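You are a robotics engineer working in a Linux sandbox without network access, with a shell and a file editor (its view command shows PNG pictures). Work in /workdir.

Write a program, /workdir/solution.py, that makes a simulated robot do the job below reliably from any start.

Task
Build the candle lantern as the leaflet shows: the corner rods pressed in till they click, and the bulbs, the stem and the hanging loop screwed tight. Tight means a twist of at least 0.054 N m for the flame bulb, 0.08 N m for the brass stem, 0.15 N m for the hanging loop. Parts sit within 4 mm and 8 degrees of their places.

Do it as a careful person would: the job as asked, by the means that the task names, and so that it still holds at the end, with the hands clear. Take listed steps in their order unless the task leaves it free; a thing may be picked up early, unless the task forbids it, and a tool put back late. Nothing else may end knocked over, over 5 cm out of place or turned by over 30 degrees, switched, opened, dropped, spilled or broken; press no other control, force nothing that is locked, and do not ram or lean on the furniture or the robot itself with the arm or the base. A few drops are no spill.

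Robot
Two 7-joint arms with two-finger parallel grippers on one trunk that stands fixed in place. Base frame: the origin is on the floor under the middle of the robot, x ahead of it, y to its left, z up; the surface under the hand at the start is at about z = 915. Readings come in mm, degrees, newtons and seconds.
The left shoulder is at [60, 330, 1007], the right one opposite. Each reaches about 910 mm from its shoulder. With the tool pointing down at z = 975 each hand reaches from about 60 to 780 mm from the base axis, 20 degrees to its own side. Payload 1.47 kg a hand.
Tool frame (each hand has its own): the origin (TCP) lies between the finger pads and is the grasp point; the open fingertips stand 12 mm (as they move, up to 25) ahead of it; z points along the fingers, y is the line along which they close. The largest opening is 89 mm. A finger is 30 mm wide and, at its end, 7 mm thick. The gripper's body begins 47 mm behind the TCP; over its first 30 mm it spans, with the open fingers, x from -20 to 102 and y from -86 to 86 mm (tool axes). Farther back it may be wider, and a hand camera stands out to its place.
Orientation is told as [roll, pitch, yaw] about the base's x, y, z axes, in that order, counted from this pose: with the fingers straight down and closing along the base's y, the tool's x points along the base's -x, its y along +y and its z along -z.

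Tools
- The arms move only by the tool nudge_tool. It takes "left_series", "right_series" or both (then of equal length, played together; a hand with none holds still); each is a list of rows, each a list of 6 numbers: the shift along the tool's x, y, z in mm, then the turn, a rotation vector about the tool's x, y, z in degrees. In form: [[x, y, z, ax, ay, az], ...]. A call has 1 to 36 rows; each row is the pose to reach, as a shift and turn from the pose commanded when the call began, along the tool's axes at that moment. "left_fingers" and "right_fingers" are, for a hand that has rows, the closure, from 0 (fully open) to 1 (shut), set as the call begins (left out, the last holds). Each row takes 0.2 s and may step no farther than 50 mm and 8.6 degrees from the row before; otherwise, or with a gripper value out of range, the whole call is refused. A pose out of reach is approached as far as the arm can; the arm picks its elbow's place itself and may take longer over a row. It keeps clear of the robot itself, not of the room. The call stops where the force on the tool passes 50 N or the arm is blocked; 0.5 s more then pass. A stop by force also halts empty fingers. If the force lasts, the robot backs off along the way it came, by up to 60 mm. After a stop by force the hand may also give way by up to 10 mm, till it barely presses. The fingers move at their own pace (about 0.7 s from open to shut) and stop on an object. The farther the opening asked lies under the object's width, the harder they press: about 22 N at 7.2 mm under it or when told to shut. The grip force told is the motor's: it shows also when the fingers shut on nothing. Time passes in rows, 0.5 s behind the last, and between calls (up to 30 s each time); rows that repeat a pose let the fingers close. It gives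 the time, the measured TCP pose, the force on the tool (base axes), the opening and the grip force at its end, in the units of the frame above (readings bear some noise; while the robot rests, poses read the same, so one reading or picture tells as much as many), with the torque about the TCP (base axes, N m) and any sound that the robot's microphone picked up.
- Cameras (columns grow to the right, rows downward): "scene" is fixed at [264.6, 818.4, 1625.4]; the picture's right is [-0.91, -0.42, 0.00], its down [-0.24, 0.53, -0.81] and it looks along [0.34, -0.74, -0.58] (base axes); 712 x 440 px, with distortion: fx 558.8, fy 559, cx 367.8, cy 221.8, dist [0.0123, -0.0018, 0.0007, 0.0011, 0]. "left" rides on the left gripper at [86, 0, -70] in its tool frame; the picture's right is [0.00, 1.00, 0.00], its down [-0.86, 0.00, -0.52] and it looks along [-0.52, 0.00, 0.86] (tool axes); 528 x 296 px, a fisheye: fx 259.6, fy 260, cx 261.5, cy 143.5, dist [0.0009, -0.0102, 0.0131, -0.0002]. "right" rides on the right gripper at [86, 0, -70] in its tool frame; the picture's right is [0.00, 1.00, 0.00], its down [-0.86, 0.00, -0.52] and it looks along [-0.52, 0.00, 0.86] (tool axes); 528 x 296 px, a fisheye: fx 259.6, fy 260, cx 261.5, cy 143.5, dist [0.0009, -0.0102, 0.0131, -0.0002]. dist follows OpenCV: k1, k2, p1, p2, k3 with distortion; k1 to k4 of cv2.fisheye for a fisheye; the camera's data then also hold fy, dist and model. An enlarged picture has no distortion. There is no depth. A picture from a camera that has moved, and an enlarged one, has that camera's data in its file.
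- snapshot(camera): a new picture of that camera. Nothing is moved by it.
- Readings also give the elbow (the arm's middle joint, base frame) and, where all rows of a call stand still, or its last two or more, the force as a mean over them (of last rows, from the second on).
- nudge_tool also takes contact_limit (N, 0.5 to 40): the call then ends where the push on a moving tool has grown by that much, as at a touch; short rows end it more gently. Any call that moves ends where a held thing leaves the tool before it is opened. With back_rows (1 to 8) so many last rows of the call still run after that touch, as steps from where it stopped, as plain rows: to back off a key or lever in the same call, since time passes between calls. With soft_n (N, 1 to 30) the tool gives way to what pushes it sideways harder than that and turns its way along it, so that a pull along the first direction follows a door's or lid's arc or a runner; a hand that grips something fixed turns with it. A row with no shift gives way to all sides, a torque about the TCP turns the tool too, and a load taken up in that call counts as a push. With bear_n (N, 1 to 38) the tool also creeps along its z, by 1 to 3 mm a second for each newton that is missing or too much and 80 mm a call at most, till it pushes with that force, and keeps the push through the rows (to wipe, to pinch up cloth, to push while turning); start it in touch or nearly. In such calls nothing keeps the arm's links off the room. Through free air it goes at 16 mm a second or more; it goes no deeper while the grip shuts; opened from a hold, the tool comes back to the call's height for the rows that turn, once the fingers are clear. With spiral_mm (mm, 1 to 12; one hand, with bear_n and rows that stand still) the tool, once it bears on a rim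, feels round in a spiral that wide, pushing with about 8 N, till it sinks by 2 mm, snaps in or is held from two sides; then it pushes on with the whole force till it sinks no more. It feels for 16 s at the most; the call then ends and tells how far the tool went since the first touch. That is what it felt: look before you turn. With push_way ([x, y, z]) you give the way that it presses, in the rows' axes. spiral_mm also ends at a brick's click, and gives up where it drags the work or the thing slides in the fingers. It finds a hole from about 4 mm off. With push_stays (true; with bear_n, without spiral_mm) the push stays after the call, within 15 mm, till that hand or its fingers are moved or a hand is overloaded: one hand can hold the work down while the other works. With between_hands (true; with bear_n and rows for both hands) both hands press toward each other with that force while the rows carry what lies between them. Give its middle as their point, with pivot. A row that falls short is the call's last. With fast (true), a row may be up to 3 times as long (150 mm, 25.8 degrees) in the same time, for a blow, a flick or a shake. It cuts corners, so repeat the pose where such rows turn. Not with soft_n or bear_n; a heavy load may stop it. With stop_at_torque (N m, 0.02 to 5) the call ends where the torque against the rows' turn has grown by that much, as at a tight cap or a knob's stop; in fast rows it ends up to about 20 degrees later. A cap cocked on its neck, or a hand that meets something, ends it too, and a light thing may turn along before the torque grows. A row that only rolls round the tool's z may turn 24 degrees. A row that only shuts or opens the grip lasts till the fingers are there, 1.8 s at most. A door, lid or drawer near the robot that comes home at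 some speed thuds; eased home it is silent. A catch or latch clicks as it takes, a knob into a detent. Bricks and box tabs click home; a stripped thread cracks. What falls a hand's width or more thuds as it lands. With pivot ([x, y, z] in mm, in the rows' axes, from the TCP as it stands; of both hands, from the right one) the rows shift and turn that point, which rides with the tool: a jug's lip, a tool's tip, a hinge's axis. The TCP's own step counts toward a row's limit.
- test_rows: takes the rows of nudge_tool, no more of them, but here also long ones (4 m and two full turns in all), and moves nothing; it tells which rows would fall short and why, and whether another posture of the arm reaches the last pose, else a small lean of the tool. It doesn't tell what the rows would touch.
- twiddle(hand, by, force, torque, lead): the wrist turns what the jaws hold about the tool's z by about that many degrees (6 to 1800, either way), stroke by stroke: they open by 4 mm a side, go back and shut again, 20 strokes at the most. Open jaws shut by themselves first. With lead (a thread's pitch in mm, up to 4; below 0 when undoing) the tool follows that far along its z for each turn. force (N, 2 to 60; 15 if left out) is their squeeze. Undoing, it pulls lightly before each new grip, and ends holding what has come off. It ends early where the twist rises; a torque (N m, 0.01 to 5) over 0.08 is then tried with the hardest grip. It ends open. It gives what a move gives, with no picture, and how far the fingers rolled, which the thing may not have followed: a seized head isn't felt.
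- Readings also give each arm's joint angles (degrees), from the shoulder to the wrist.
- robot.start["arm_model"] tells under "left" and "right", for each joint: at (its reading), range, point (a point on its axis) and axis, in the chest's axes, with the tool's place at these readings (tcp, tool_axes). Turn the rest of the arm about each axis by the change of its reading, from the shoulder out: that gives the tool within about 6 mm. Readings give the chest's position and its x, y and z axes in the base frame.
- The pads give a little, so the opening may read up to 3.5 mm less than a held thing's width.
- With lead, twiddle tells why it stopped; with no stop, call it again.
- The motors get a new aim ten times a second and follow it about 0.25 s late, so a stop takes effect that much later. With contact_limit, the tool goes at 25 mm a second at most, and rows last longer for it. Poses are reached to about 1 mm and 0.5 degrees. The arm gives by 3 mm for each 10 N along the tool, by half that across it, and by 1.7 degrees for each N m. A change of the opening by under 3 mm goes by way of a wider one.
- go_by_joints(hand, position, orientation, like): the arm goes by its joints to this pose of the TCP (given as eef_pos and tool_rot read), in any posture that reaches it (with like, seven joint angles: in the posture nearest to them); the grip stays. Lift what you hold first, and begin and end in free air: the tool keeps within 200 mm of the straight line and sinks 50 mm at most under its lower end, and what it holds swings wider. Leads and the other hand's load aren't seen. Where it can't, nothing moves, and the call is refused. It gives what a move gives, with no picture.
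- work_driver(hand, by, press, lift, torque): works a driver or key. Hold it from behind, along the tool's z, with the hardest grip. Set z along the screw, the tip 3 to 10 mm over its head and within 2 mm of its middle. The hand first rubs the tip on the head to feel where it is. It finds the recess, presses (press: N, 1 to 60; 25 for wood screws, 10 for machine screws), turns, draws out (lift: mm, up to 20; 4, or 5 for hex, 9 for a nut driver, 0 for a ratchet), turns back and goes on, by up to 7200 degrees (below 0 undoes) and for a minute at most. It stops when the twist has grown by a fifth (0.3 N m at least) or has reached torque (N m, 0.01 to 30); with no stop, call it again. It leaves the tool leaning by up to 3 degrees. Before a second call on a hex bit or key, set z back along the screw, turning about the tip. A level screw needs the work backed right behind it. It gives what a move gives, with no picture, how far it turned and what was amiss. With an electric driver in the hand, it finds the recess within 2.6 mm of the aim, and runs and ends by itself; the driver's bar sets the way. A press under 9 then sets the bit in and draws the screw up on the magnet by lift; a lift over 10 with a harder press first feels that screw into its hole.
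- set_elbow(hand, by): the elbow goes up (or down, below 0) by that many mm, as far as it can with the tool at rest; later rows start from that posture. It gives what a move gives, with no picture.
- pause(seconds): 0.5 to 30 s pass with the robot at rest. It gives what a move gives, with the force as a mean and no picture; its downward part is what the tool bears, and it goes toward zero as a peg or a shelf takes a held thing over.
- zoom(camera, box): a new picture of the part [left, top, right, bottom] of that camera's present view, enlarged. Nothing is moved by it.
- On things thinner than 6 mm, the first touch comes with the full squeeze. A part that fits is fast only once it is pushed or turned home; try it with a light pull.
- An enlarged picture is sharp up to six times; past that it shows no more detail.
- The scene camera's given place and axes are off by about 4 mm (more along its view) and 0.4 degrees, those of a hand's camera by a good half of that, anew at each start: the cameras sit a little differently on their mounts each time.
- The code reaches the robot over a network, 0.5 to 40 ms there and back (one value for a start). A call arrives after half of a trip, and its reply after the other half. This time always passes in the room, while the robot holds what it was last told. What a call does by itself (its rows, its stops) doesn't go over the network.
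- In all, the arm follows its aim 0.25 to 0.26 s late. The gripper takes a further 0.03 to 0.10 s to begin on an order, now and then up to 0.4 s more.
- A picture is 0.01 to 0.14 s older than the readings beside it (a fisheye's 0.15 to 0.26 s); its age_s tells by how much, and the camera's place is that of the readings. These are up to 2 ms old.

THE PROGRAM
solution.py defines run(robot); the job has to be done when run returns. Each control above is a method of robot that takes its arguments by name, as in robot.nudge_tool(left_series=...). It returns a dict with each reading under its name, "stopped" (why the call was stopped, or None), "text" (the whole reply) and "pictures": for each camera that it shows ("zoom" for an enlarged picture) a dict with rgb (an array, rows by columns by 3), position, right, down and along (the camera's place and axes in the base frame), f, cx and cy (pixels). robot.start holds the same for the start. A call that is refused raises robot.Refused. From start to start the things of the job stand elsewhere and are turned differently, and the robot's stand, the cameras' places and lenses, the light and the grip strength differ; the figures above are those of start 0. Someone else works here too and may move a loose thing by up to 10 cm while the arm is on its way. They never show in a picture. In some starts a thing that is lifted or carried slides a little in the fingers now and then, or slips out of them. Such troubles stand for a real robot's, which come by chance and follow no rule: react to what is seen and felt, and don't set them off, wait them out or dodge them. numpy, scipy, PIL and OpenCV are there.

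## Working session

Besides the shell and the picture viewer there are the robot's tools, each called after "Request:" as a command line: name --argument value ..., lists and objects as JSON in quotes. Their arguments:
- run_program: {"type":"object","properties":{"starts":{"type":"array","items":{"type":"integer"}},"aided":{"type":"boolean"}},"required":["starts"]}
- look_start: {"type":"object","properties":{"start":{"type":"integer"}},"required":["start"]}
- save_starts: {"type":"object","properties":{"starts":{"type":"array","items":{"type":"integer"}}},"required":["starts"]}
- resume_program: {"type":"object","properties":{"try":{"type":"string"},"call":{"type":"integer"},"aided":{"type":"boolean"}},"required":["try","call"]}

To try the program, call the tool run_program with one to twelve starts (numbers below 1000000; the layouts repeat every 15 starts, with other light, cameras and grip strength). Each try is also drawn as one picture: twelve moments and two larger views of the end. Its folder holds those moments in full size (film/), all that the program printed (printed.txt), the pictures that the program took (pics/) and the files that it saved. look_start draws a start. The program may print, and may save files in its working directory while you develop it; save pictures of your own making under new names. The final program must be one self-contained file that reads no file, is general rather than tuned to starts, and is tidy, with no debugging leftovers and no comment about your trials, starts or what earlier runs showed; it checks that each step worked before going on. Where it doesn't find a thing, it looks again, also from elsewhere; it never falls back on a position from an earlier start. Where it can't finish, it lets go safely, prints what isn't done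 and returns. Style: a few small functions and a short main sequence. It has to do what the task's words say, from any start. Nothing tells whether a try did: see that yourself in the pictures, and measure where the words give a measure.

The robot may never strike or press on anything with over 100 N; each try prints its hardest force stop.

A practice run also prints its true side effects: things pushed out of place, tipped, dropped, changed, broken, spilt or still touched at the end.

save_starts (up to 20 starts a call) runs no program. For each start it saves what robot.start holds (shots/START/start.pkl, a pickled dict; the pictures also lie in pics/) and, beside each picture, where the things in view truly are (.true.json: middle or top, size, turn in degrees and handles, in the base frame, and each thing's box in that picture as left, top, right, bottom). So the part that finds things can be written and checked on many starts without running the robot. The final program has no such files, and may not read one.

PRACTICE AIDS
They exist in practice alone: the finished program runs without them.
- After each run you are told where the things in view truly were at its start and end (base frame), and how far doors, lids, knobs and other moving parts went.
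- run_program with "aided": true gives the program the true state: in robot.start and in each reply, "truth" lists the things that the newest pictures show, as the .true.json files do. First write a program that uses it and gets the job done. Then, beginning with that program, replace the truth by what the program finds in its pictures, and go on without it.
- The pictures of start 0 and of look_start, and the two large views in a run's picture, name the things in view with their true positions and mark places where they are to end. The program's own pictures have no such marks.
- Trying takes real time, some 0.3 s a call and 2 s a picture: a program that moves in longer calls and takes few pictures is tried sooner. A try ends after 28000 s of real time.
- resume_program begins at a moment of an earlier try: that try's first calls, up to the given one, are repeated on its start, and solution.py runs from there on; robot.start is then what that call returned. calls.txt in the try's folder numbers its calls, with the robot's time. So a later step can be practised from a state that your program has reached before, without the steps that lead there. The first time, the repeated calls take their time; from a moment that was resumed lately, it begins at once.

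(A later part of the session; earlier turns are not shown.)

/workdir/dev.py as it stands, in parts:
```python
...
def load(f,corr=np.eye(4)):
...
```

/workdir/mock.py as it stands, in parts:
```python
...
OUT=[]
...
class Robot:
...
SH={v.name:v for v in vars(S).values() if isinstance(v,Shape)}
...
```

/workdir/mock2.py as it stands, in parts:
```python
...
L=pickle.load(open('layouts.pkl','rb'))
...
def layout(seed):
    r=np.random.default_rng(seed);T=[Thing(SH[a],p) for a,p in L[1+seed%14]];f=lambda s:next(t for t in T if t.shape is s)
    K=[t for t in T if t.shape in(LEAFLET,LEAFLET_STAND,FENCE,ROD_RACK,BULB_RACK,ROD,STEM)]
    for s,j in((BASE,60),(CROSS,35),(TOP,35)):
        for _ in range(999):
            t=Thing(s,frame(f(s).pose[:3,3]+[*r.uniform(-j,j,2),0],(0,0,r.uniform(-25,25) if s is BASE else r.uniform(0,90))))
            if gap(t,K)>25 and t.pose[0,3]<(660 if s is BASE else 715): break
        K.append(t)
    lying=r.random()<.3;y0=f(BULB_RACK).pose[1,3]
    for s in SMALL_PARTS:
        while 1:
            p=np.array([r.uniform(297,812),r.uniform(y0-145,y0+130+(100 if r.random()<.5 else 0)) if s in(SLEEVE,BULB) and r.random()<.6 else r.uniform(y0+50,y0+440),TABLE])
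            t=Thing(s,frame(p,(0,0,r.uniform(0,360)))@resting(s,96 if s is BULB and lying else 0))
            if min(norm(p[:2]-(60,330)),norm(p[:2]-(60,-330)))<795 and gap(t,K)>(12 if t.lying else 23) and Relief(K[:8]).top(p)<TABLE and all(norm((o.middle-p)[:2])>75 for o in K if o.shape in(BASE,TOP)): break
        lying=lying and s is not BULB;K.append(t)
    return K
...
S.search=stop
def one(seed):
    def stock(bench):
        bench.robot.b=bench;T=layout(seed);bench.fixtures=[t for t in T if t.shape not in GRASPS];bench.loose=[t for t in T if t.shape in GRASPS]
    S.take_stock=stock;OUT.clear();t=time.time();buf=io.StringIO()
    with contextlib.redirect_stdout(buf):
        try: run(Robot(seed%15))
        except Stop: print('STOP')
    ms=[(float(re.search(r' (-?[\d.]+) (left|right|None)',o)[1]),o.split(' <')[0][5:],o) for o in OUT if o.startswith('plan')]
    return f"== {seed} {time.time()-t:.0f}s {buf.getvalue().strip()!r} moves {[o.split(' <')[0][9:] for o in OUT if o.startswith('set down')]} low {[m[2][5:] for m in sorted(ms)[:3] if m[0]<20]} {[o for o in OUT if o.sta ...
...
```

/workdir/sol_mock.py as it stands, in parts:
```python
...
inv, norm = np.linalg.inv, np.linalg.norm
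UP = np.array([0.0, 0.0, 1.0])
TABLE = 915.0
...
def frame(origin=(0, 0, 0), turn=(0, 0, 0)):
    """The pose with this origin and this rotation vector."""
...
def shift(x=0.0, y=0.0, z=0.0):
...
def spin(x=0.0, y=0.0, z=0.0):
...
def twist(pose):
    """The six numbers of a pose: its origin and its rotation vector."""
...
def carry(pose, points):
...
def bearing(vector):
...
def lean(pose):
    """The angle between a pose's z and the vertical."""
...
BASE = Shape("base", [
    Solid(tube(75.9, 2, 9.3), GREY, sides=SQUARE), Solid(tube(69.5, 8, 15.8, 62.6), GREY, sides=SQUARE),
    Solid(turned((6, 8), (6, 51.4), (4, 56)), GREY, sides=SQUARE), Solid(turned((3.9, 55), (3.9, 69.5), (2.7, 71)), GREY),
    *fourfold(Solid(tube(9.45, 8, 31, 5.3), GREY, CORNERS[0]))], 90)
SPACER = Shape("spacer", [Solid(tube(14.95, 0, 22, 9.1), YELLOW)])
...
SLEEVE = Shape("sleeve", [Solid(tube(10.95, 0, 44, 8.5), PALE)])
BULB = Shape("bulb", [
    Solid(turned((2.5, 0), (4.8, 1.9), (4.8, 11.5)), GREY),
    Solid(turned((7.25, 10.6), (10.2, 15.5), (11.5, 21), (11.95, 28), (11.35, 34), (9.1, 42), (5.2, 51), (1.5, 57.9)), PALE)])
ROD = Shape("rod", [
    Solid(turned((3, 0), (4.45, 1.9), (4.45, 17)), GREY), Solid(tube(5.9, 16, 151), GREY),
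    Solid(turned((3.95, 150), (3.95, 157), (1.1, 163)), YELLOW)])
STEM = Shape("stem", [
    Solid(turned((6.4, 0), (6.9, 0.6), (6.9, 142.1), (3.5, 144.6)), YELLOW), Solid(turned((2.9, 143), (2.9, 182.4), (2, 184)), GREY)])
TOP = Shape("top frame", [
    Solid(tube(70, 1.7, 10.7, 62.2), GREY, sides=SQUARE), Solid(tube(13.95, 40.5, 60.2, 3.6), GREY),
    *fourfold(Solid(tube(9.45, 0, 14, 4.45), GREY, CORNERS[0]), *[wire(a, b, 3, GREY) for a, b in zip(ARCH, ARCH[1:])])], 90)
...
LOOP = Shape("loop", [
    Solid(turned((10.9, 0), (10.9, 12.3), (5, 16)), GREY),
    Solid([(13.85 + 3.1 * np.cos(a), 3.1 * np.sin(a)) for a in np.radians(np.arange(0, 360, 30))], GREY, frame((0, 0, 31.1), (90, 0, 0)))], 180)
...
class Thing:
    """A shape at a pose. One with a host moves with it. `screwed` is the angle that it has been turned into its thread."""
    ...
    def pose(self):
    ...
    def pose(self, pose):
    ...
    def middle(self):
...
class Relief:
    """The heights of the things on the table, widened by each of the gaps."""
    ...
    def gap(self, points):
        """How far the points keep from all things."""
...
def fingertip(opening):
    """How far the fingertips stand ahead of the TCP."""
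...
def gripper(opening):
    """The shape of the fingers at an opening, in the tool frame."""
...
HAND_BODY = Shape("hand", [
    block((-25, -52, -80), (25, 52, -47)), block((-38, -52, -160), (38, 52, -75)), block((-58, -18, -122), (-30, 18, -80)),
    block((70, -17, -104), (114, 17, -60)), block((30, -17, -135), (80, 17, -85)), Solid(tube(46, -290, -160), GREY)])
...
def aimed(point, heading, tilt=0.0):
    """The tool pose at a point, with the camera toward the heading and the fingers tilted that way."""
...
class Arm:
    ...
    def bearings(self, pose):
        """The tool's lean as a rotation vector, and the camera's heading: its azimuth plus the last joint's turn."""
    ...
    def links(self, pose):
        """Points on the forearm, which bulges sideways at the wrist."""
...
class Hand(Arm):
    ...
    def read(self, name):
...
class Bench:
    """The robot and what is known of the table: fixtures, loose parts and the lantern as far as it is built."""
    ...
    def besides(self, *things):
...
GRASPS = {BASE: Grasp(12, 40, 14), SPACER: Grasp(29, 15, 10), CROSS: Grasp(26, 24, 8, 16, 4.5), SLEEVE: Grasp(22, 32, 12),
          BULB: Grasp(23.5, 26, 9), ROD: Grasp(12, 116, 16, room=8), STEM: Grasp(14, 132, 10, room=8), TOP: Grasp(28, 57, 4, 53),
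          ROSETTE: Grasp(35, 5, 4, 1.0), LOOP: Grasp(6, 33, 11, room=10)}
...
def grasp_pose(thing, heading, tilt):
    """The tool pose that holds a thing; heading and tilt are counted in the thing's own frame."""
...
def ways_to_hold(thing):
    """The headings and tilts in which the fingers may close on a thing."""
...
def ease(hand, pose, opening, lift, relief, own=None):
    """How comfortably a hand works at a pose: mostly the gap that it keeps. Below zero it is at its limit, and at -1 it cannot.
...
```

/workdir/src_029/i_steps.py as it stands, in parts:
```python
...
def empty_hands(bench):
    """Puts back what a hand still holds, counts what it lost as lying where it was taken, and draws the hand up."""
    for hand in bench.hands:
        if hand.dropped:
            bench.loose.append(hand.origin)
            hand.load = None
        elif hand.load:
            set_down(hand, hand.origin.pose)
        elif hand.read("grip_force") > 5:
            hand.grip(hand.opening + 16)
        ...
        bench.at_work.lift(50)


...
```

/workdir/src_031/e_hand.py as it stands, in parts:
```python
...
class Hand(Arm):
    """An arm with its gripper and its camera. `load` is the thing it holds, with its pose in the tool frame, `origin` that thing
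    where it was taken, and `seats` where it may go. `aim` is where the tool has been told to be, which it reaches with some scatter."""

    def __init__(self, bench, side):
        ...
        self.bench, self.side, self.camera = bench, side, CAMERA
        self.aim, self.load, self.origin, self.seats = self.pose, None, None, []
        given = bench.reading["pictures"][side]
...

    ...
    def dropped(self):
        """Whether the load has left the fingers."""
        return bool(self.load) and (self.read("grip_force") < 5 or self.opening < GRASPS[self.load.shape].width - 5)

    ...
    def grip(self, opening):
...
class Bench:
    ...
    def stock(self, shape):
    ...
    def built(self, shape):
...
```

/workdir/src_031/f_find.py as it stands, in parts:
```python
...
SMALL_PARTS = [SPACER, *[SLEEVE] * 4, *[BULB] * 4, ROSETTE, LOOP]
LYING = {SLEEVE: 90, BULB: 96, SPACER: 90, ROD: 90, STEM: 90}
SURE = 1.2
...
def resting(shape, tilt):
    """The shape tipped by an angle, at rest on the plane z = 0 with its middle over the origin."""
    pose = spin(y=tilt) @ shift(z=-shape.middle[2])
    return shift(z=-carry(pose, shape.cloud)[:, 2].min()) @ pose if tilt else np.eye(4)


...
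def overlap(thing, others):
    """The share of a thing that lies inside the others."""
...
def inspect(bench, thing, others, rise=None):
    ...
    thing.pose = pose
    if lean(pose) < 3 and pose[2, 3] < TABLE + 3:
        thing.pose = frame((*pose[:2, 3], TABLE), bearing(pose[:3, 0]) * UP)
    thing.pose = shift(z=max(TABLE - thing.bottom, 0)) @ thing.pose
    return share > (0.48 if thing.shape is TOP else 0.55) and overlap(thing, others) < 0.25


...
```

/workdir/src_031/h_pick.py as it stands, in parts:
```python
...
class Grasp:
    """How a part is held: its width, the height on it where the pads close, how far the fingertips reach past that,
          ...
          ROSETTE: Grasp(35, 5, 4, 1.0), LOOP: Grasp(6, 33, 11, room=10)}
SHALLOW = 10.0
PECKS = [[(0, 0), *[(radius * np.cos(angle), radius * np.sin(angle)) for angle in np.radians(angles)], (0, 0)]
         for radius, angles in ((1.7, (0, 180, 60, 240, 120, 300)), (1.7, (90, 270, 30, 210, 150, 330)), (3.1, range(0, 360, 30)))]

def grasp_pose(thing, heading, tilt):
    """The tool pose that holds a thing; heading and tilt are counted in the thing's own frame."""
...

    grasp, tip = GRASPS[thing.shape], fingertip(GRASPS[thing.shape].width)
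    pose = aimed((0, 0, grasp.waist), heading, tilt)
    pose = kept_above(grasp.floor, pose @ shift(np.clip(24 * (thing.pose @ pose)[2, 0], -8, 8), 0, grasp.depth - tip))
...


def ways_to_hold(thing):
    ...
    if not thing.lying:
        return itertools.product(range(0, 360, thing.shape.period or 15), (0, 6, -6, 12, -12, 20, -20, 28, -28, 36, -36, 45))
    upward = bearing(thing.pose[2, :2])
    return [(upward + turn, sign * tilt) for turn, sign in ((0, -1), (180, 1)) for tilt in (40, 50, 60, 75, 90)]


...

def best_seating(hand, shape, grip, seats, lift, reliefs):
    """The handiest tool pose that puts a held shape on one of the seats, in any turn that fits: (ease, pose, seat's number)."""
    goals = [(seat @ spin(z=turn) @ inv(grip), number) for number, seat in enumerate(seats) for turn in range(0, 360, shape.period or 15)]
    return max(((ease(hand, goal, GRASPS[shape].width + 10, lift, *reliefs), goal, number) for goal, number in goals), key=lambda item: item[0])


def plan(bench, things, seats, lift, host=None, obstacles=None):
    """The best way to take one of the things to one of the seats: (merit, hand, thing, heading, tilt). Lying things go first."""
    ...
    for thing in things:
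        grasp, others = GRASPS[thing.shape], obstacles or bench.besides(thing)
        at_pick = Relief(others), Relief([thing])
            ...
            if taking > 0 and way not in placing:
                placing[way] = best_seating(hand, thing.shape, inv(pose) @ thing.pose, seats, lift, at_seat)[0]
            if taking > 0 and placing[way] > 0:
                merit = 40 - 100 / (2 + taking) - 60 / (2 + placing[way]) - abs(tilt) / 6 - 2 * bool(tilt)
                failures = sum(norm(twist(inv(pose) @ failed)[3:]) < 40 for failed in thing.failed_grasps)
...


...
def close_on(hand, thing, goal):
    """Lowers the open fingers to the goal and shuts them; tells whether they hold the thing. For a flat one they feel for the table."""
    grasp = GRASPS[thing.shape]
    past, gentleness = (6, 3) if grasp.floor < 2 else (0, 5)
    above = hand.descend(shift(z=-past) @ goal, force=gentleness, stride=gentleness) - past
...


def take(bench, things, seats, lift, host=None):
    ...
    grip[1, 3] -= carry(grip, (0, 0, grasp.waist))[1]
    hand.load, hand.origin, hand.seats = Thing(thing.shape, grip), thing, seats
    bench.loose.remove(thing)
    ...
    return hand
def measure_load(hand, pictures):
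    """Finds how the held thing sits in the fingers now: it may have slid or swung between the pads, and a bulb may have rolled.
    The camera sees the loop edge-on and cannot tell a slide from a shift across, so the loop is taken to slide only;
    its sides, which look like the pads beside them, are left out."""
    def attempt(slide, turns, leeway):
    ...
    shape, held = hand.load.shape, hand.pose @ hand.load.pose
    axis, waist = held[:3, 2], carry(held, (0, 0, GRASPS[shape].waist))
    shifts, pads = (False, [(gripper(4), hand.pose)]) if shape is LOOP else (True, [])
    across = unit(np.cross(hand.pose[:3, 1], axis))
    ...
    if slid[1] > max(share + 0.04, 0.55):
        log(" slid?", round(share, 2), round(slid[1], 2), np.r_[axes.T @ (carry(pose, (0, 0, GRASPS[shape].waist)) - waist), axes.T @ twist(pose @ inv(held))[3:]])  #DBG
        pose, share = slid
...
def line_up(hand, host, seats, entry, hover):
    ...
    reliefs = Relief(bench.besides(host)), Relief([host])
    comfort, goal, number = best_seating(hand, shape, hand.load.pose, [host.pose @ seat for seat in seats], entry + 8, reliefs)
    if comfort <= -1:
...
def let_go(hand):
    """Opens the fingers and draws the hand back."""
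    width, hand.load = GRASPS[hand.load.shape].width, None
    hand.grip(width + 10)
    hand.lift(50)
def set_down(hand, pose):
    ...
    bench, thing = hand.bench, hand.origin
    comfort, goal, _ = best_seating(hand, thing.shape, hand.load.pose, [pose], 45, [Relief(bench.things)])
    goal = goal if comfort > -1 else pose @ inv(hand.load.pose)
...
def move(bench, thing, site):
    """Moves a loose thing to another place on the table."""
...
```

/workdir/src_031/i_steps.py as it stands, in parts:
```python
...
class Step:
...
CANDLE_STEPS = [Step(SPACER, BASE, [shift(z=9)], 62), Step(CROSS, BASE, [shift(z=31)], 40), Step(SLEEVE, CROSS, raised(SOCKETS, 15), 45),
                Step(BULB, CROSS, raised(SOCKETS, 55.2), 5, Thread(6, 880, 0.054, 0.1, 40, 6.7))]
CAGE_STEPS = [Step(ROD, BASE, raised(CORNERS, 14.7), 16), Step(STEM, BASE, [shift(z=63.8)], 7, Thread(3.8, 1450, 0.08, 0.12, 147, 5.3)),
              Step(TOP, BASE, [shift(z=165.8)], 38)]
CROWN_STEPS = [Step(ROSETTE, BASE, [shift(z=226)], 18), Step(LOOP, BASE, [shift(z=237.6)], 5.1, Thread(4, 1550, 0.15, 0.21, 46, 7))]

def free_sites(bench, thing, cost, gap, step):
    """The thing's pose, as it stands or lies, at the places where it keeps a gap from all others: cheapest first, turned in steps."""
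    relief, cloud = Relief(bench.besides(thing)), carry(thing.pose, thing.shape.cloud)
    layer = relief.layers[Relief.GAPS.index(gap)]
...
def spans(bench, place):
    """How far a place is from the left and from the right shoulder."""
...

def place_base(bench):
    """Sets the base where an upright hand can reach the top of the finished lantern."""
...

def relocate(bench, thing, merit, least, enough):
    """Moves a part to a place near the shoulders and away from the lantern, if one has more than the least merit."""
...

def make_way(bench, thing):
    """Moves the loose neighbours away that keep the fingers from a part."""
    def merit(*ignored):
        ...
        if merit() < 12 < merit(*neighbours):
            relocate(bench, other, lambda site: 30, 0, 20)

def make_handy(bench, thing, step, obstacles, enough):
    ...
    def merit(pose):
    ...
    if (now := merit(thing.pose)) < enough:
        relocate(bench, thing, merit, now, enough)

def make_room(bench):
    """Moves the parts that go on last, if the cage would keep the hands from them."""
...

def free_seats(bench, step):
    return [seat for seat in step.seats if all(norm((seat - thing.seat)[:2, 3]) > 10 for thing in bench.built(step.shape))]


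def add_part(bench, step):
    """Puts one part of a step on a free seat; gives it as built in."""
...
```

View /workdir/v/a.png

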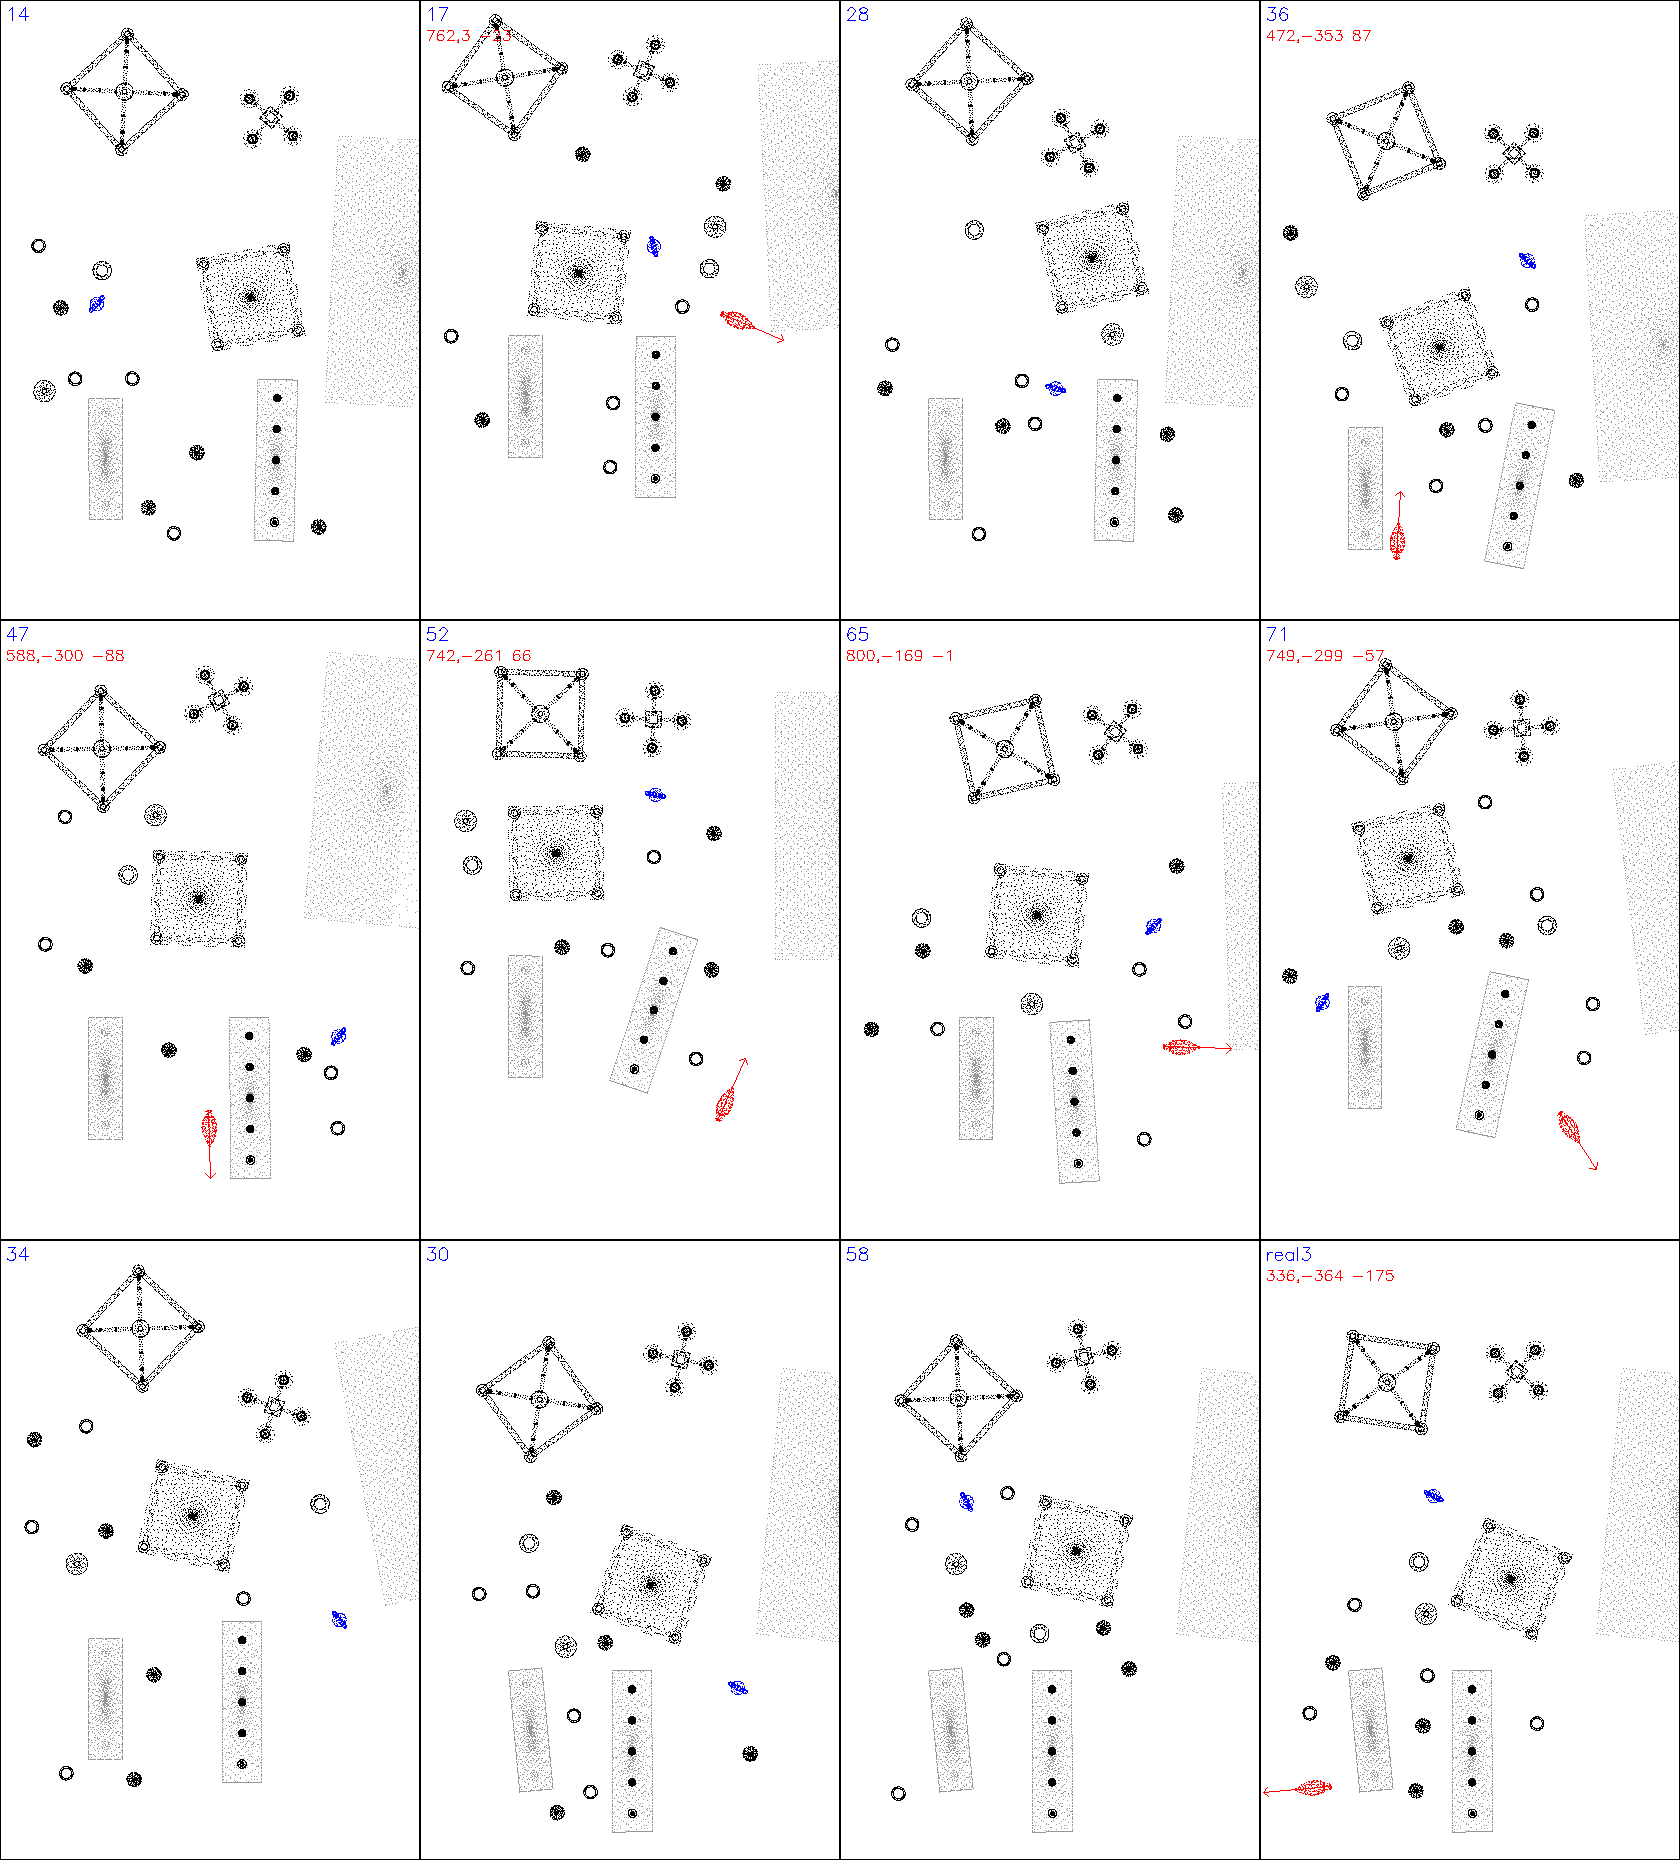

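```bash
cd /workdir; cp solution.py sol_mock.py; cat > t.py <<'E'
exec(open('mock2.py').read().split("class Stop")[0])
def parts(hand,pose,opening,relief):
    lift=45
    slack=min(hand.slack(shift(z=lift)@pose),hand.slack(pose))
    return round(slack),relief.gap(carry(pose,gripper(round(opening)).skin)),relief.gap(carry(pose,HAND_BODY.skin)),relief.gap(hand.links(pose))
for seed in (14,28,17,36,47,52,65,71,34):
    b=Bench(Robot(seed%15));T=layout(seed);b.fixtures=[t for t in T if t.shape not in GRASPS];b.loose=[t for t in T if t.shape in GRASPS]
    for t in b.loose:
        if t.shape not in (BULB,LOOP) or not(t.lying or t.middle[0]>690): continue
        rel=Relief([o for o in b.besides(t) if o.shape not in(SLEEVE,SPACER)]);g=GRASPS[t.shape];res=[]
        ways=list(ways_to_hold(t))
        if t.lying:
            up=bearing(t.pose[2,:2]);ways=[(up+turn+roll,sign*tilt) for turn,sign in((0,-1),(180,1)) for tilt in(40,50,60,75,90,105,120,135,150) for roll in(0,-10,10,-20,20)]
        else: ways=list(itertools.product(range(0,360,15 if t.shape is BULB else 180),(0,6,-6,12,-12,20,-20,28,-28,36,-36,45,-45,55,-55)))
        for h in b.hands:
            for hd,ti in ways:
                p=grasp_pose(t,hd,ti);e=ease(h,p,g.width+12,45,rel,Relief([t]) if not res else own);own=Relief([t]) if not res else own
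                res.append((round(e,1),h.side,round(hd-(up if t.lying else 0)),ti,parts(h,p,g.width+12,rel),round(h.bearings(p)[2]),round((inv(p)@np.r_[carry(t.pose,(0,0,g.waist)),1])[2],1)))
        res.sort(key=lambda r:(-r[0],-min(r[4][0],5)-min(r[4][1:])))
        print(seed,t.shape.name,t.middle.round(),t.lying,*res[:4],sep='\n   ')
E
python3 t.py
```

```text
14
   bulb
   [ 764. -330.  944.]
   False
   (np.float64(9.2), 'right', 240, 55, (59, 2, 12, 30), 84, np.float64(15.7))
   (np.float64(-0.6), 'right', 255, 55, (3, 4, 22, 30), 99, np.float64(15.7))
   (-1.0, 'right', 15, -6, (0, 12, 6, 30), -157, np.float64(15.7))
   (np.float64(-1.0), 'right', 195, 6, (0, 12, 6, 30), 23, np.float64(15.7))
28
   bulb
   [ 792. -311.  944.]
   False
   (np.float64(11.3), 'right', 150, 20, (15, 22, 9, 30), -45, np.float64(15.7))
   (np.float64(11.0), 'right', 255, 36, (15, 9, 22, 30), 76, np.float64(15.7))
   (np.float64(10.7), 'right', 75, -36, (15, 6, 22, 30), -104, np.float64(15.7))
   (np.float64(9.4), 'right', 240, 36, (50, 6, 6, 30), 60, np.float64(15.7))
28
   bulb
   [ 778. -180.  944.]
   False
   (-1, 'left', 75, -55, (5, -1, -1, 22), 152, np.float64(15.7))
   (-1.0, 'left', 90, -55, (16, -1, -1, 30), 171, np.float64(15.7))
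   (-1.0, 'left', 105, -55, (16, -1, -1, 30), -169, np.float64(15.7))
   (-1, 'left', 255, 55, (5, -1, -1, 22), -28, np.float64(15.7))
17
   bulb
   [762.   3. 927.]
   True
   (np.float64(20.0), 'left', 190, 135, (79, -1, 16, 30), 1, np.float64(16.8))
   (np.float64(19.4), 'right', 190, 135, (47, -1, 16, 16), -62, np.float64(16.8))
   (np.float64(17.0), 'left', 180, 135, (80, 22, 22, 30), 2, np.float64(16.9))
   (np.float64(16.0), 'left', 180, 120, (20, 22, 30, 30), 2, np.float64(16.8))
17
   bulb
   [739. 224. 944.]
   False
   (np.float64(16.7), 'left', 225, 55, (199, 22, 22, 16), 27, np.float64(15.7))
   (np.float64(16.6), 'left', 240, 45, (148, 22, 30, 30), 44, np.float64(15.7))
   (np.float64(16.6), 'left', 180, 55, (189, 22, 30, 16), -37, np.float64(15.7))
   (np.float64(16.5), 'left', 240, 55, (174, 22, 16, 30), 47, np.float64(15.7))
36
   bulb
   [ 472. -353.  927.]
   True
   (-1, 'left', 0, -40, (68, -1, 12, 30), -45, np.float64(16.3))
   (-1, 'left', -10, -40, (85, -1, 6, 30), -48, np.float64(16.2))
   (-1, 'left', 10, -40, (51, -1, 16, 22), -43, np.float64(16.2))
   (-1, 'left', -20, -40, (99, -1, -1, 30), -50, np.float64(15.9))
36
   bulb
   [ 760. -255.  944.]
   False
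   (np.float64(9.1), 'right', 30, 55, (43, 6, 12, 16), 89, np.float64(15.7))
   (np.float64(9.1), 'right', 300, 12, (25, 9, 6, 30), -20, np.float64(15.7))
   (np.float64(8.8), 'right', 30, 45, (34, 6, 16, 12), 86, np.float64(15.7))
   (np.float64(8.8), 'right', 345, 12, (22, 6, 6, 30), 28, np.float64(15.7))
47
   bulb
   [ 588. -300.  927.]
   True
   (np.float64(5.2), 'right', 190, 75, (190, -1, 16, 30), -81, np.float64(16.8))
   (np.float64(4.9), 'right', 190, 120, (178, -1, 16, 30), -107, np.float64(16.6))
   (-1, 'left', 10, -135, (20, -1, 16, 30), 131, np.float64(16.8))
   (-1, 'left', 20, -135, (41, -1, 12, 30), 128, np.float64(16.4))
47
   bulb
   [ 741. -181.  944.]
   False
   (np.float64(12.4), 'right', 150, 6, (9, 30, 12, 30), 2, np.float64(15.7))
   (np.float64(12.3), 'right', 135, 6, (8, 22, 12, 30), -13, np.float64(15.7))
   (np.float64(12.2), 'right', 165, 6, (8, 22, 12, 30), 18, np.float64(15.7))
   (np.float64(11.9), 'right', 90, 12, (10, 12, 12, 30), -61, np.float64(15.7))
47
   loop
   [ 796. -152.  939.]
   False
   (np.float64(12.5), 'right', 0, 28, (19, 22, 16, 12), 44, np.float64(13.5))
   (np.float64(11.6), 'right', 180, -28, (19, 22, 16, 12), -136, np.float64(13.5))
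   (-1.0, 'right', 0, 20, (-9, 22, 22, 30), 42, np.float64(13.5))
   (-1.0, 'right', 180, -20, (-9, 22, 22, 30), -138, np.float64(13.5))
52
   bulb
   [ 742. -261.  927.]
   True
   (np.float64(19.3), 'right', 190, 150, (80, -1, 30, 30), 72, np.float64(16.3))
   (np.float64(19.2), 'right', 180, 150, (102, 30, 30, 30), 78, np.float64(16.4))
   (np.float64(18.9), 'right', -10, -120, (87, 30, 30, 30), -110, np.float64(16.6))
   (np.float64(18.3), 'right', 180, 105, (18, 30, 30, 30), 63, np.float64(16.3))
52
   bulb
   [724. 176. 944.]
   False
   (np.float64(17.0), 'right', 270, 55, (63, 30, 30, 22), 2, np.float64(15.7))
   (np.float64(16.8), 'right', 255, 55, (59, 16, 30, 22), -18, np.float64(15.7))
   (np.float64(16.3), 'left', 165, 45, (110, 30, 22, 30), -67, np.float64(15.7))
   (np.float64(16.3), 'left', 270, 55, (131, 30, 30, 22), 69, np.float64(15.7))
52
   bulb
   [720. -44. 944.]
   False
   (np.float64(6.9), 'right', 195, -45, (38, 4, 16, 6), -100, np.float64(15.7))
   (np.float64(5.1), 'right', 15, 45, (38, 2, 16, 6), 80, np.float64(15.7))
   (-1, 'left', 15, -45, (13, -1, 2, 30), 105, np.float64(15.7))
   (-1, 'left', 15, -55, (27, -1, -1, 30), 103, np.float64(15.7))
65
   bulb
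   [ 800. -169.  927.]
   True
   (np.float64(12.5), 'right', 180, 120, (34, 30, 30, 9), -15, np.float64(16.8))
   (np.float64(9.9), 'right', 190, 120, (44, -1, 30, 6), -15, np.float64(16.6))
   (-1.0, 'right', 0, -120, (34, 30, 9, 9), 165, np.float64(16.8))
   (-1.0, 'right', -10, -120, (24, 30, 9, 12), 165, np.float64(16.6))
65
   bulb
   [793. 123. 944.]
   False
   (np.float64(17.0), 'left', 45, 55, (136, 30, 30, 16), -3, np.float64(15.7))
   (np.float64(16.4), 'left', 0, 55, (69, 30, 30, 22), -62, np.float64(15.7))
   (np.float64(15.8), 'left', 30, 55, (128, 30, 30, 12), -24, np.float64(15.7))
   (np.float64(15.6), 'left', 75, 55, (114, 12, 16, 30), 37, np.float64(15.7))
65
   loop
   [756.  26. 939.]
   False
   (np.float64(12.5), 'right', 180, 28, (15, 30, 30, 12), 24, np.float64(13.5))
   (np.float64(5.7), 'right', 180, 45, (75, 30, 22, 2), 26, np.float64(13.5))
   (np.float64(4.5), 'right', 0, -45, (75, 30, 16, 2), -154, np.float64(13.5))
   (-1.0, 'right', 0, -28, (15, 30, 30, 12), -156, np.float64(13.5))
71
   bulb
   [ 749. -299.  927.]
   True
   (np.float64(18.1), 'right', 180, 105, (15, 30, 30, 30), -63, np.float64(16.3))
   (np.float64(15.3), 'right', 180, 120, (46, 30, 30, 12), -68, np.float64(16.8))
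   (np.float64(14.6), 'right', 0, -105, (15, 30, 30, 30), 117, np.float64(16.3))
   (np.float64(13.4), 'right', -10, -120, (10, 30, 12, 16), 114, np.float64(16.6))
34
   loop
   [797. -93. 939.]
   False
   (np.float64(13.4), 'left', 180, 55, (33, 30, 30, 16), -29, np.float64(13.5))
   (np.float64(-0.1), 'left', 0, -45, (7, 30, 30, 30), 153, np.float64(13.5))
   (np.float64(-0.1), 'left', 180, 45, (7, 30, 30, 30), -27, np.float64(13.5))
   (-1.0, 'left', 0, -36, (-23, 30, 30, 30), 154, np.float64(13.5))
```

```bash
cd /workdir; python3 - <<'E'
import re
def sub(f,a,b,n=1):
    s=open(f).read();assert s.count(a)==n,(f,a,s.count(a));open(f,'w').write(s.replace(a,b))
f='src/f_find.py'
sub(f,"LYING = {SLEEVE: 90, BULB: 96, SPACER: 90, ROD: 90, STEM: 90}","LYING = {SLEEVE: 90, BULB: 96, SPACER: 90, ROD: 90, STEM: 90, LOOP: 103}")
sub(f,'''    """The shape tipped by an angle, at rest on the plane z = 0 with its middle over the origin."""
    pose = spin(y=tilt) @ shift(z=-shape.middle[2])''','''    """The shape tipped about its x by an angle, at rest on the plane z = 0 with its middle over the origin."""
    pose = spin(x=tilt) @ shift(z=-shape.middle[2])''')
sub(f,'''    thing.pose = shift(z=max(TABLE - thing.bottom, 0)) @ thing.pose
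    return share > (0.48 if thing.shape is TOP else 0.55) and overlap(thing, others) < 0.25''','''    sunk = max(TABLE - thing.bottom, 0)
    thing.pose = shift(z=sunk) @ thing.pose
    return share > (0.48 if thing.shape is TOP else 0.55) and sunk < 5 and overlap(thing, others) < 0.25''')
sub(f,'''    if lean(pose) < 3 and pose[2, 3] < TABLE + 3:''','''    if lean(pose) < 3 and abs(pose[2, 3] - TABLE) < 3:''')
f='src/e_hand.py'
sub(f,'''`load` is the thing it holds, with its pose in the tool frame, `origin` that thing
    where it was taken, and `seats` where it may go. `aim` is where the tool has been told to be, which it reaches with some scatter."""''','''`load` is the thing it holds by `grasp`, with its pose in the tool frame, `origin` that
    thing where it was taken, and `seats` where it may go. `aim` is where the tool has been told to be, which it reaches with some scatter."""''')
sub(f,"self.aim, self.load, self.origin, self.seats = self.pose, None, None, []","self.aim, self.load, self.grasp, self.origin, self.seats = self.pose, None, None, None, []")
sub(f,"self.opening < GRASPS[self.load.shape].width - 5","self.opening < self.grasp.width - 5")
f='src/h_pick.py'
sub(f,'''SHALLOW = 10.0
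''','''ACROSS_RING = Grasp(33.5, 31, 8, 1.0)
SHALLOW = 10.0
''')
sub(f,'''def grasp_pose(thing, heading, tilt):''','''def grasp_for(thing):
    return ACROSS_RING if thing.shape is LOOP and thing.lying else GRASPS[thing.shape]


def grasp_pose(thing, heading, tilt):''')
sub(f,"    grasp, tip = GRASPS[thing.shape], fingertip(GRASPS[thing.shape].width)\n    pose = aimed((0, 0, grasp.waist), heading, tilt)","    grasp = grasp_for(thing)\n    pose, tip = aimed((0, 0, grasp.waist), heading, tilt), fingertip(grasp.width)")
sub(f,"28, -28, 36, -36, 45))","28, -28, 36, -36, 45, 55))")
sub(f,"for tilt in (40, 50, 60, 75, 90)]","for tilt in (40, 50, 60, 75, 90, 105, 120, 135)]")
sub(f,'''def best_seating(hand, shape, grip, seats, lift, reliefs):
    """The handiest tool pose that puts a held shape on one of the seats, in any turn that fits: (ease, pose, seat's number)."""
    goals = [(seat @ spin(z=turn) @ inv(grip), number) for number, seat in enumerate(seats) for turn in range(0, 360, shape.period or 15)]
    return max(((ease(hand, goal, GRASPS[shape].width + 10, lift, *reliefs), goal, number) for goal, number in goals), key=lambda item: item[0])''','''def best_seating(hand, load, grasp, seats, lift, reliefs):
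    """The handiest tool pose that puts a load on one of the seats, in any turn that fits: (ease, pose, seat's number)."""
    angles = range(0, 360, load.shape.period or 15)
    goals = [(seat @ spin(z=angle) @ inv(load.pose), number) for number, seat in enumerate(seats) for angle in angles]
    return max(((ease(hand, goal, grasp.width + 10, lift, *reliefs), goal, number) for goal, number in goals), key=lambda item: item[0])''')
sub(f,"grasp, others = GRASPS[thing.shape], obstacles or","grasp, others = grasp_for(thing), obstacles or")
sub(f,"best_seating(hand, thing.shape, inv(pose) @ thing.pose, seats, lift, at_seat)[0]","best_seating(hand, Thing(thing.shape, inv(pose) @ thing.pose), grasp, seats, lift, at_seat)[0]")
sub(f,"- abs(tilt) / 6 - 2 * bool(tilt)","- min(abs(tilt), 80 + abs(tilt) / 9) / 6 - 2 * bool(tilt)")
sub(f,'''For a flat one they feel for the table."""
    grasp = GRASPS[thing.shape]''','''For a flat one they feel for the table."""
    grasp = grasp_for(thing)''')
sub(f,'''    grasp = GRASPS[thing.shape]
    opening, planned''','''    grasp = grasp_for(thing)
    opening, planned''')
sub(f,"hand.load, hand.origin, hand.seats = Thing(thing.shape, grip), thing, seats","hand.load, hand.grasp, hand.origin, hand.seats = Thing(thing.shape, grip), grasp, thing, seats")
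sub(f,'''    The camera sees the loop edge-on and cannot tell a slide from a shift across, so the loop is taken to slide only;
    its sides, which look like the pads beside them, are left out."""''','''    Held by its flat sides, the loop is seen edge-on, where a slide and a shift across look alike, so it is taken to slide only;
    these sides, which look like the pads beside them, are left out."""''')
sub(f,"axis, waist = held[:3, 2], carry(held, (0, 0, GRASPS[shape].waist))","axis, waist = held[:3, 2], carry(held, (0, 0, hand.grasp.waist))")
sub(f,"if shape is LOOP else (True, [])","if hand.grasp is GRASPS[LOOP] else (True, [])")
sub(f,"(0, 0, GRASPS[shape].waist)) - waist)","(0, 0, hand.grasp.waist)) - waist)",2)
sub(f,"best_seating(hand, shape, hand.load.pose, [host.pose","best_seating(hand, hand.load, hand.grasp, [host.pose")
sub(f,'''    width, hand.load = GRASPS[hand.load.shape].width, None
    hand.grip(width + 10)''','''    hand.load = None
    hand.grip(hand.grasp.width + 10)''')
sub(f,"best_seating(hand, thing.shape, hand.load.pose, [pose], 45,","best_seating(hand, hand.load, hand.grasp, [pose], 45,")
f='src/i_steps.py'
sub(f,'''def free_sites(bench, thing, cost, gap, step):
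    """The thing's pose, as it stands or lies, at the places where it keeps a gap from all others: cheapest first, turned in steps."""
    relief, cloud = Relief(bench.besides(thing)), carry''','''def free_sites(thing, others, cost, gap, step):
    """The thing's pose, as it stands or lies, at the places where it keeps a gap from the others: cheapest first, turned in steps."""
    relief, cloud = Relief(others), carry''')
s=open(f).read()
a=s.index('def place_base');b=s.index('def relocate');c=s.index('def make_way')
s=s[:a]+'''def relocate(bench, thing, centre, merit=lambda site: 30, least=0, enough=20):
    """Moves a part to a place near the shoulders and away from the lantern's centre, if one has more than the least merit."""
    def cost(place):
        return 3 * max(240 - norm((place - centre)[:2]), 0) + max(min(spans(bench, place)) - 480, 0)

    best, sites = None, []
    for site in free_sites(thing, bench.besides(thing), cost, 30, 45):
        if all(norm(twist(inv(site) @ other)) > 40 for other in sites):
            sites.append(site)
            if (gain := min(merit(site), plan(bench, [thing], [site], 45)[0])) > least + 2:
                least, best = gain, site
            if least > max(enough, 20) or len(sites) == 16:
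                break
    if best is not None:
        move(bench, thing, best)


def place_base(bench):
    """Sets the base where an upright hand can reach the top of the finished lantern. If no such place is free, one is cleared."""
    def cost(place):
        left, right = spans(bench, place)
        return 3 * max(min(left, right) - 520, 0) + max(right - 560, 0) + 0.5 * max(left - 560, 0)

    def best_site(*ignored):
        return next(free_sites(base, bench.besides(base, *ignored), cost, 12, 9))

    base, small = bench.stock(BASE)[0], [thing for thing in bench.loose if thing.shape in SMALL_PARTS]
    if min(spans(bench, base.middle)) > 530:
        if min(spans(bench, best_site()[:3, 3])) > 545:
            site = best_site(*small)
            for thing in small:
                if Relief([thing]).gap(carry(shift(z=3) @ site, BASE.cloud)) < 12:
                    relocate(bench, thing, site[:3, 3])
        move(bench, base, best_site())
    base.pose = frame((*base.pose[:2, 3], TABLE), bearing(base.pose[:3, 0]) * UP)
    bench.loose.remove(base)
    bench.lantern.append(base)


'''+s[c:]
open(f,'w').write(s)
sub(f,"relocate(bench, other, lambda site: 30, 0, 20)","relocate(bench, other, bench.lantern[0].middle)")
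sub(f,"relocate(bench, thing, merit, now, enough)","relocate(bench, thing, host.middle, merit, now, enough)")
sub(f,'''def free_seats(bench, step):
    return [seat for seat in step.seats if all(norm((seat - thing.seat)[:2, 3]) > 10 for thing in bench.built(step.shape))]''','''def free_seats(bench, step):
    """The seats of a step that hold no part yet. The loop may start its thread in any turn."""
    seats = [seat for seat in step.seats if all(norm((seat - thing.seat)[:2, 3]) > 10 for thing in bench.built(step.shape))]
    return [seat @ spin(z=angle) for seat in seats for angle in range(0, 180, 20 if step.shape is LOOP else 180)]''')
E
grep -n "GRASPS" src/*.py; grep -n "def move" -A5 src/h_pick.py; python3 build.py; cp solution.py sol_mock.py; (python3 mock2.py 14 17 34 30 58 > m3.txt 2>&1 &) ; python3 mock2.py 52 65 71 47 36 | cut -c1-400; cat m3.txt | cut -c1-400
```

```text
src/h_pick.py:16:GRASPS = {BASE: Grasp(12, 40, 14), SPACER: Grasp(29, 15, 10), CROSS: Grasp(26, 24, 8, 16, 4.5), SLEEVE: Grasp(22, 32, 12),
src/h_pick.py:26:    return ACROSS_RING if thing.shape is LOOP and thing.lying else GRASPS[thing.shape]
src/h_pick.py:155:    shifts, pads = (False, [(gripper(4), hand.pose)]) if hand.grasp is GRASPS[LOOP] else (True, [])
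src/i_steps.py:92:    hand = come_over(bench, thing, thread.height, 50 if thing.shape is LOOP else GRASPS[thing.shape].width + 16)
src/i_steps.py:311:        hand.grip(GRASPS[BULB].width - 4)
292:def move(bench, thing, site):
293-    """Moves a loose thing to another place on the table."""
294-    hand = take(bench, [thing], [site], 45)
295-    set_down(hand, site)
296-    locate(hand, thing)
== 52 75s 'The lantern is built.' moves ['loop', 'bulb', 'bulb'] low ['bulb 12.9 right 15 45 <720.1,-44.4,0.0 y73.9 l0.0>', 'bulb 14.6 right 270 105 <716.0,-249.3,14.8 y66.0 l96.0>'] []
== 65 99s 'The lantern is built.' moves ['base', 'rosette', 'bulb'] low ['bulb 6.5 right 270 90 <517.4,-281.8,14.8 y22.3 l96.0>'] []
== 71 62s 'The lantern is built.' moves ['rosette'] low [] []
== 47 77s 'The lantern is built.' moves ['base', 'rosette', 'loop', 'bulb'] low [] []
== 36 78s 'The lantern is built.' moves ['base', 'rosette', 'bulb'] low ['bulb 14.2 right 270 75 <525.1,-184.6,14.8 y113.2 l96.0>', 'bulb 17.2 right 90 -60 <541.5,201.3,14.8 y-66.8 l96.0>'] []
== 14 53s 'The lantern is built.' moves ['base', 'loop'] low ['bulb 14.4 right 240 55 <764.0,-330.1,0.0 y-172.9 l0.0>'] []
== 17 78s 'The lantern is built.' moves [] low ['bulb 19.2 left 90 -50 <543.1,-159.9,14.8 y-134.9 l96.0>'] []
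== 34 76s 'The lantern is built.' moves ['base', 'rosette', 'loop', 'loop'] low ['loop 19.2 left 180 55 <797.4,-92.5,0.0 y128.4 l0.0>'] []
== 30 90s 'The lantern is built.' moves ['spacer', 'sleeve', 'bulb', 'rosette', 'base'] low [] []
== 58 65s 'The lantern is built.' moves ['sleeve', 'rosette', 'loop', 'base'] low [] []
```

```bash
cd /workdir; sed -i 's/t=Thing(s,frame(p,(0,0,r.uniform(0,360)))@resting(s,96 if s is BULB and lying else 0))/t=Thing(s,frame(p,(0,0,r.uniform(0,360)+90*(s is BULB and lying)))@resting(s,96 if s is BULB and lying else 0))/' mock2.py
cat > mock3.py <<'E'
# real layouts, straight to the last step, with the loop lying in some direction near its place
exec(open('mock2.py').read().split("def one(")[0])
_add,_advance=S.add_part,S.advance
def one(k):
    def stock(bench):
        bench.robot.b=bench;T=[Thing(SH[a],p) for a,p in L[k]];bench.fixtures=[t for t in T if t.shape not in GRASPS];bench.loose=[t for t in T if t.shape in GRASPS]
    b=Bench(Robot(k));stock(b);S.place_base(b);S.make_room(b)
    for st in CANDLE_STEPS+CAGE_STEPS+CROWN_STEPS[:1]:
        if st is CAGE_STEPS[0]: S.make_room(b)
        for seat in st.seats:
            h=b.built(st.host)[0];t=Thing(st.shape,h.pose@seat,h);t.tight=True;b.lantern.append(t)
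            if b.stock(st.shape): b.loose.remove(b.stock(st.shape)[0])
    loop=b.stock(LOOP)[0];p0=loop.middle;out=[]
    for a in range(0,360,60):
        d=a+10*k;loop=Thing(LOOP,frame((p0[0]+30*np.cos(np.radians(d)),p0[1]+30*np.sin(np.radians(d)),TABLE),(0,0,d+90))@resting(LOOP,103));b.loose=[loop];OUT.clear()
        b.lantern=[t for t in b.lantern if t.shape is not LOOP]
        try: S.add_part(b,CROWN_STEPS[1]);r='ok'
        except Trouble as e: r=str(e)
        for h in b.hands: h.load=None
        out.append(f"  {loop.middle[:2].round() if 0 else ''}{d%360} {r} "+'; '.join(o.replace('plan loop','').split(' <')[0] for o in OUT if not o.startswith('room')))
    return f'== {k} loop {p0[:2].round()} base {b.lantern[0].middle[:2].round()}\n'+'\n'.join(out)
for k in sys.argv[1:]: print(one(int(k)),flush=True)
E
(python3 mock2.py 17 52 65 71 47 36 > m3.txt 2>&1 &) ; python3 mock3.py 1 2 4 5 7 12| cut -c1-400; cat m3.txt | cut -c1-400
```

```text
== 1 loop [313. -85.] base [390. 135.]
  10 ok  16.9 right 270 75
  70 ok  13.7 left 90 -105; set down loop;  18.7 right 90 -50
  130 ok  23.3 left 90 -40
  190 ok  23.2 left 90 -40
  250 ok  21.1 left 90 -50
  310 ok  19.6 right 90 -60
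== 2 loop [ 350. -250.] base [519. 131.]
  20 no hand can take the loop to its place  -1 None 0 0 None
  80 ok  12.8 left 90 -50
  140 ok  23.2 left 90 -40
  200 ok  23.1 left 90 -40
  260 ok  22.9 right 90 -40
  320 no hand can take the loop to its place  -1 None 0 0 None
== 4 loop [535. 350.] base [522. 114.]
  40 ok  16.9 left 270 75
  100 ok  16.8 left 270 75
  160 ok  23.2 left 90 -40
  220 ok  23.2 right 90 -40
  280 ok  15.4 left 90 -90; set down loop;  16.7 left 270 75
  340 ok  16.9 left 270 75
== 5 loop [360.  81.] base [529. 118.]
  50 ok  14.9 right 270 135; set down loop;  19 left 90 -60
  110 ok  21.3 left 90 -50
  170 ok  23 right 90 -40
  230 ok  23.2 right 90 -40
  290 ok  19.1 right 90 -50
  350 ok  14.7 right 90 -120; set down loop;  16.9 left 270 75
== 7 loop [550. 280.] base [510.  40.]
  70 ok  14.9 left 270 90
  130 ok  19.1 left 90 -60
  190 ok  23.2 left 90 -40
  250 ok  15.4 left 90 -90; set down loop;  16.7 left 270 75
  310 ok  15.8 left 270 75
  10 ok  16.8 left 270 75
== 12 loop [332. 202.] base [514.  94.]
  120 ok  16.7 left 270 75
  180 ok  23 right 90 -40
  240 ok  23.2 right 90 -40
  300 ok  15.5 right 90 -90; set down loop;  15.3 left 90 -75
  0 ok  14.9 right 90 -105; set down loop;  16.9 left 270 75
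  60 ok  21.9 left 90 -40
== 17 69s 'The lantern is built.' moves ['loop', 'bulb'] low ['bulb 14.1 right 90 -75 <483.5,-153.6,14.8 y66.8 l96.0>', 'bulb 14.9 left 270 120 <736.0,14.2,14.8 y66.8 l96.0>'] []
== 52 81s 'The lantern is built.' moves ['bulb'] low ['bulb 12.9 right 15 45 <720.1,-44.4,0.0 y73.9 l0.0>', 'bulb 14.2 right 270 105 <730.6,-287.3,14.8 y156.0 l96.0>', 'bulb 18.4 left 90 -40 <530.3,-276.9,14.8 y-159.0 l96.0>'] []
== 65 105s 'The lantern is built.' moves ['base', 'rosette', 'bulb'] low ['bulb 11.2 right 270 120 <771.5,-168.7,14.8 y89.1 l96.0>', 'bulb 15.9 right 270 60 <540.5,-221.2,14.8 y-0.9 l96.0>'] []/workdir/sol_mock.py:699: UserWarning: Gimbal lock detected. Setting third angle to zero since it is not possible to uniquely determine all angles.
  reply = self.bench.call("nudge_tool", **{f"{self.side}_series": rows}, **options)
```

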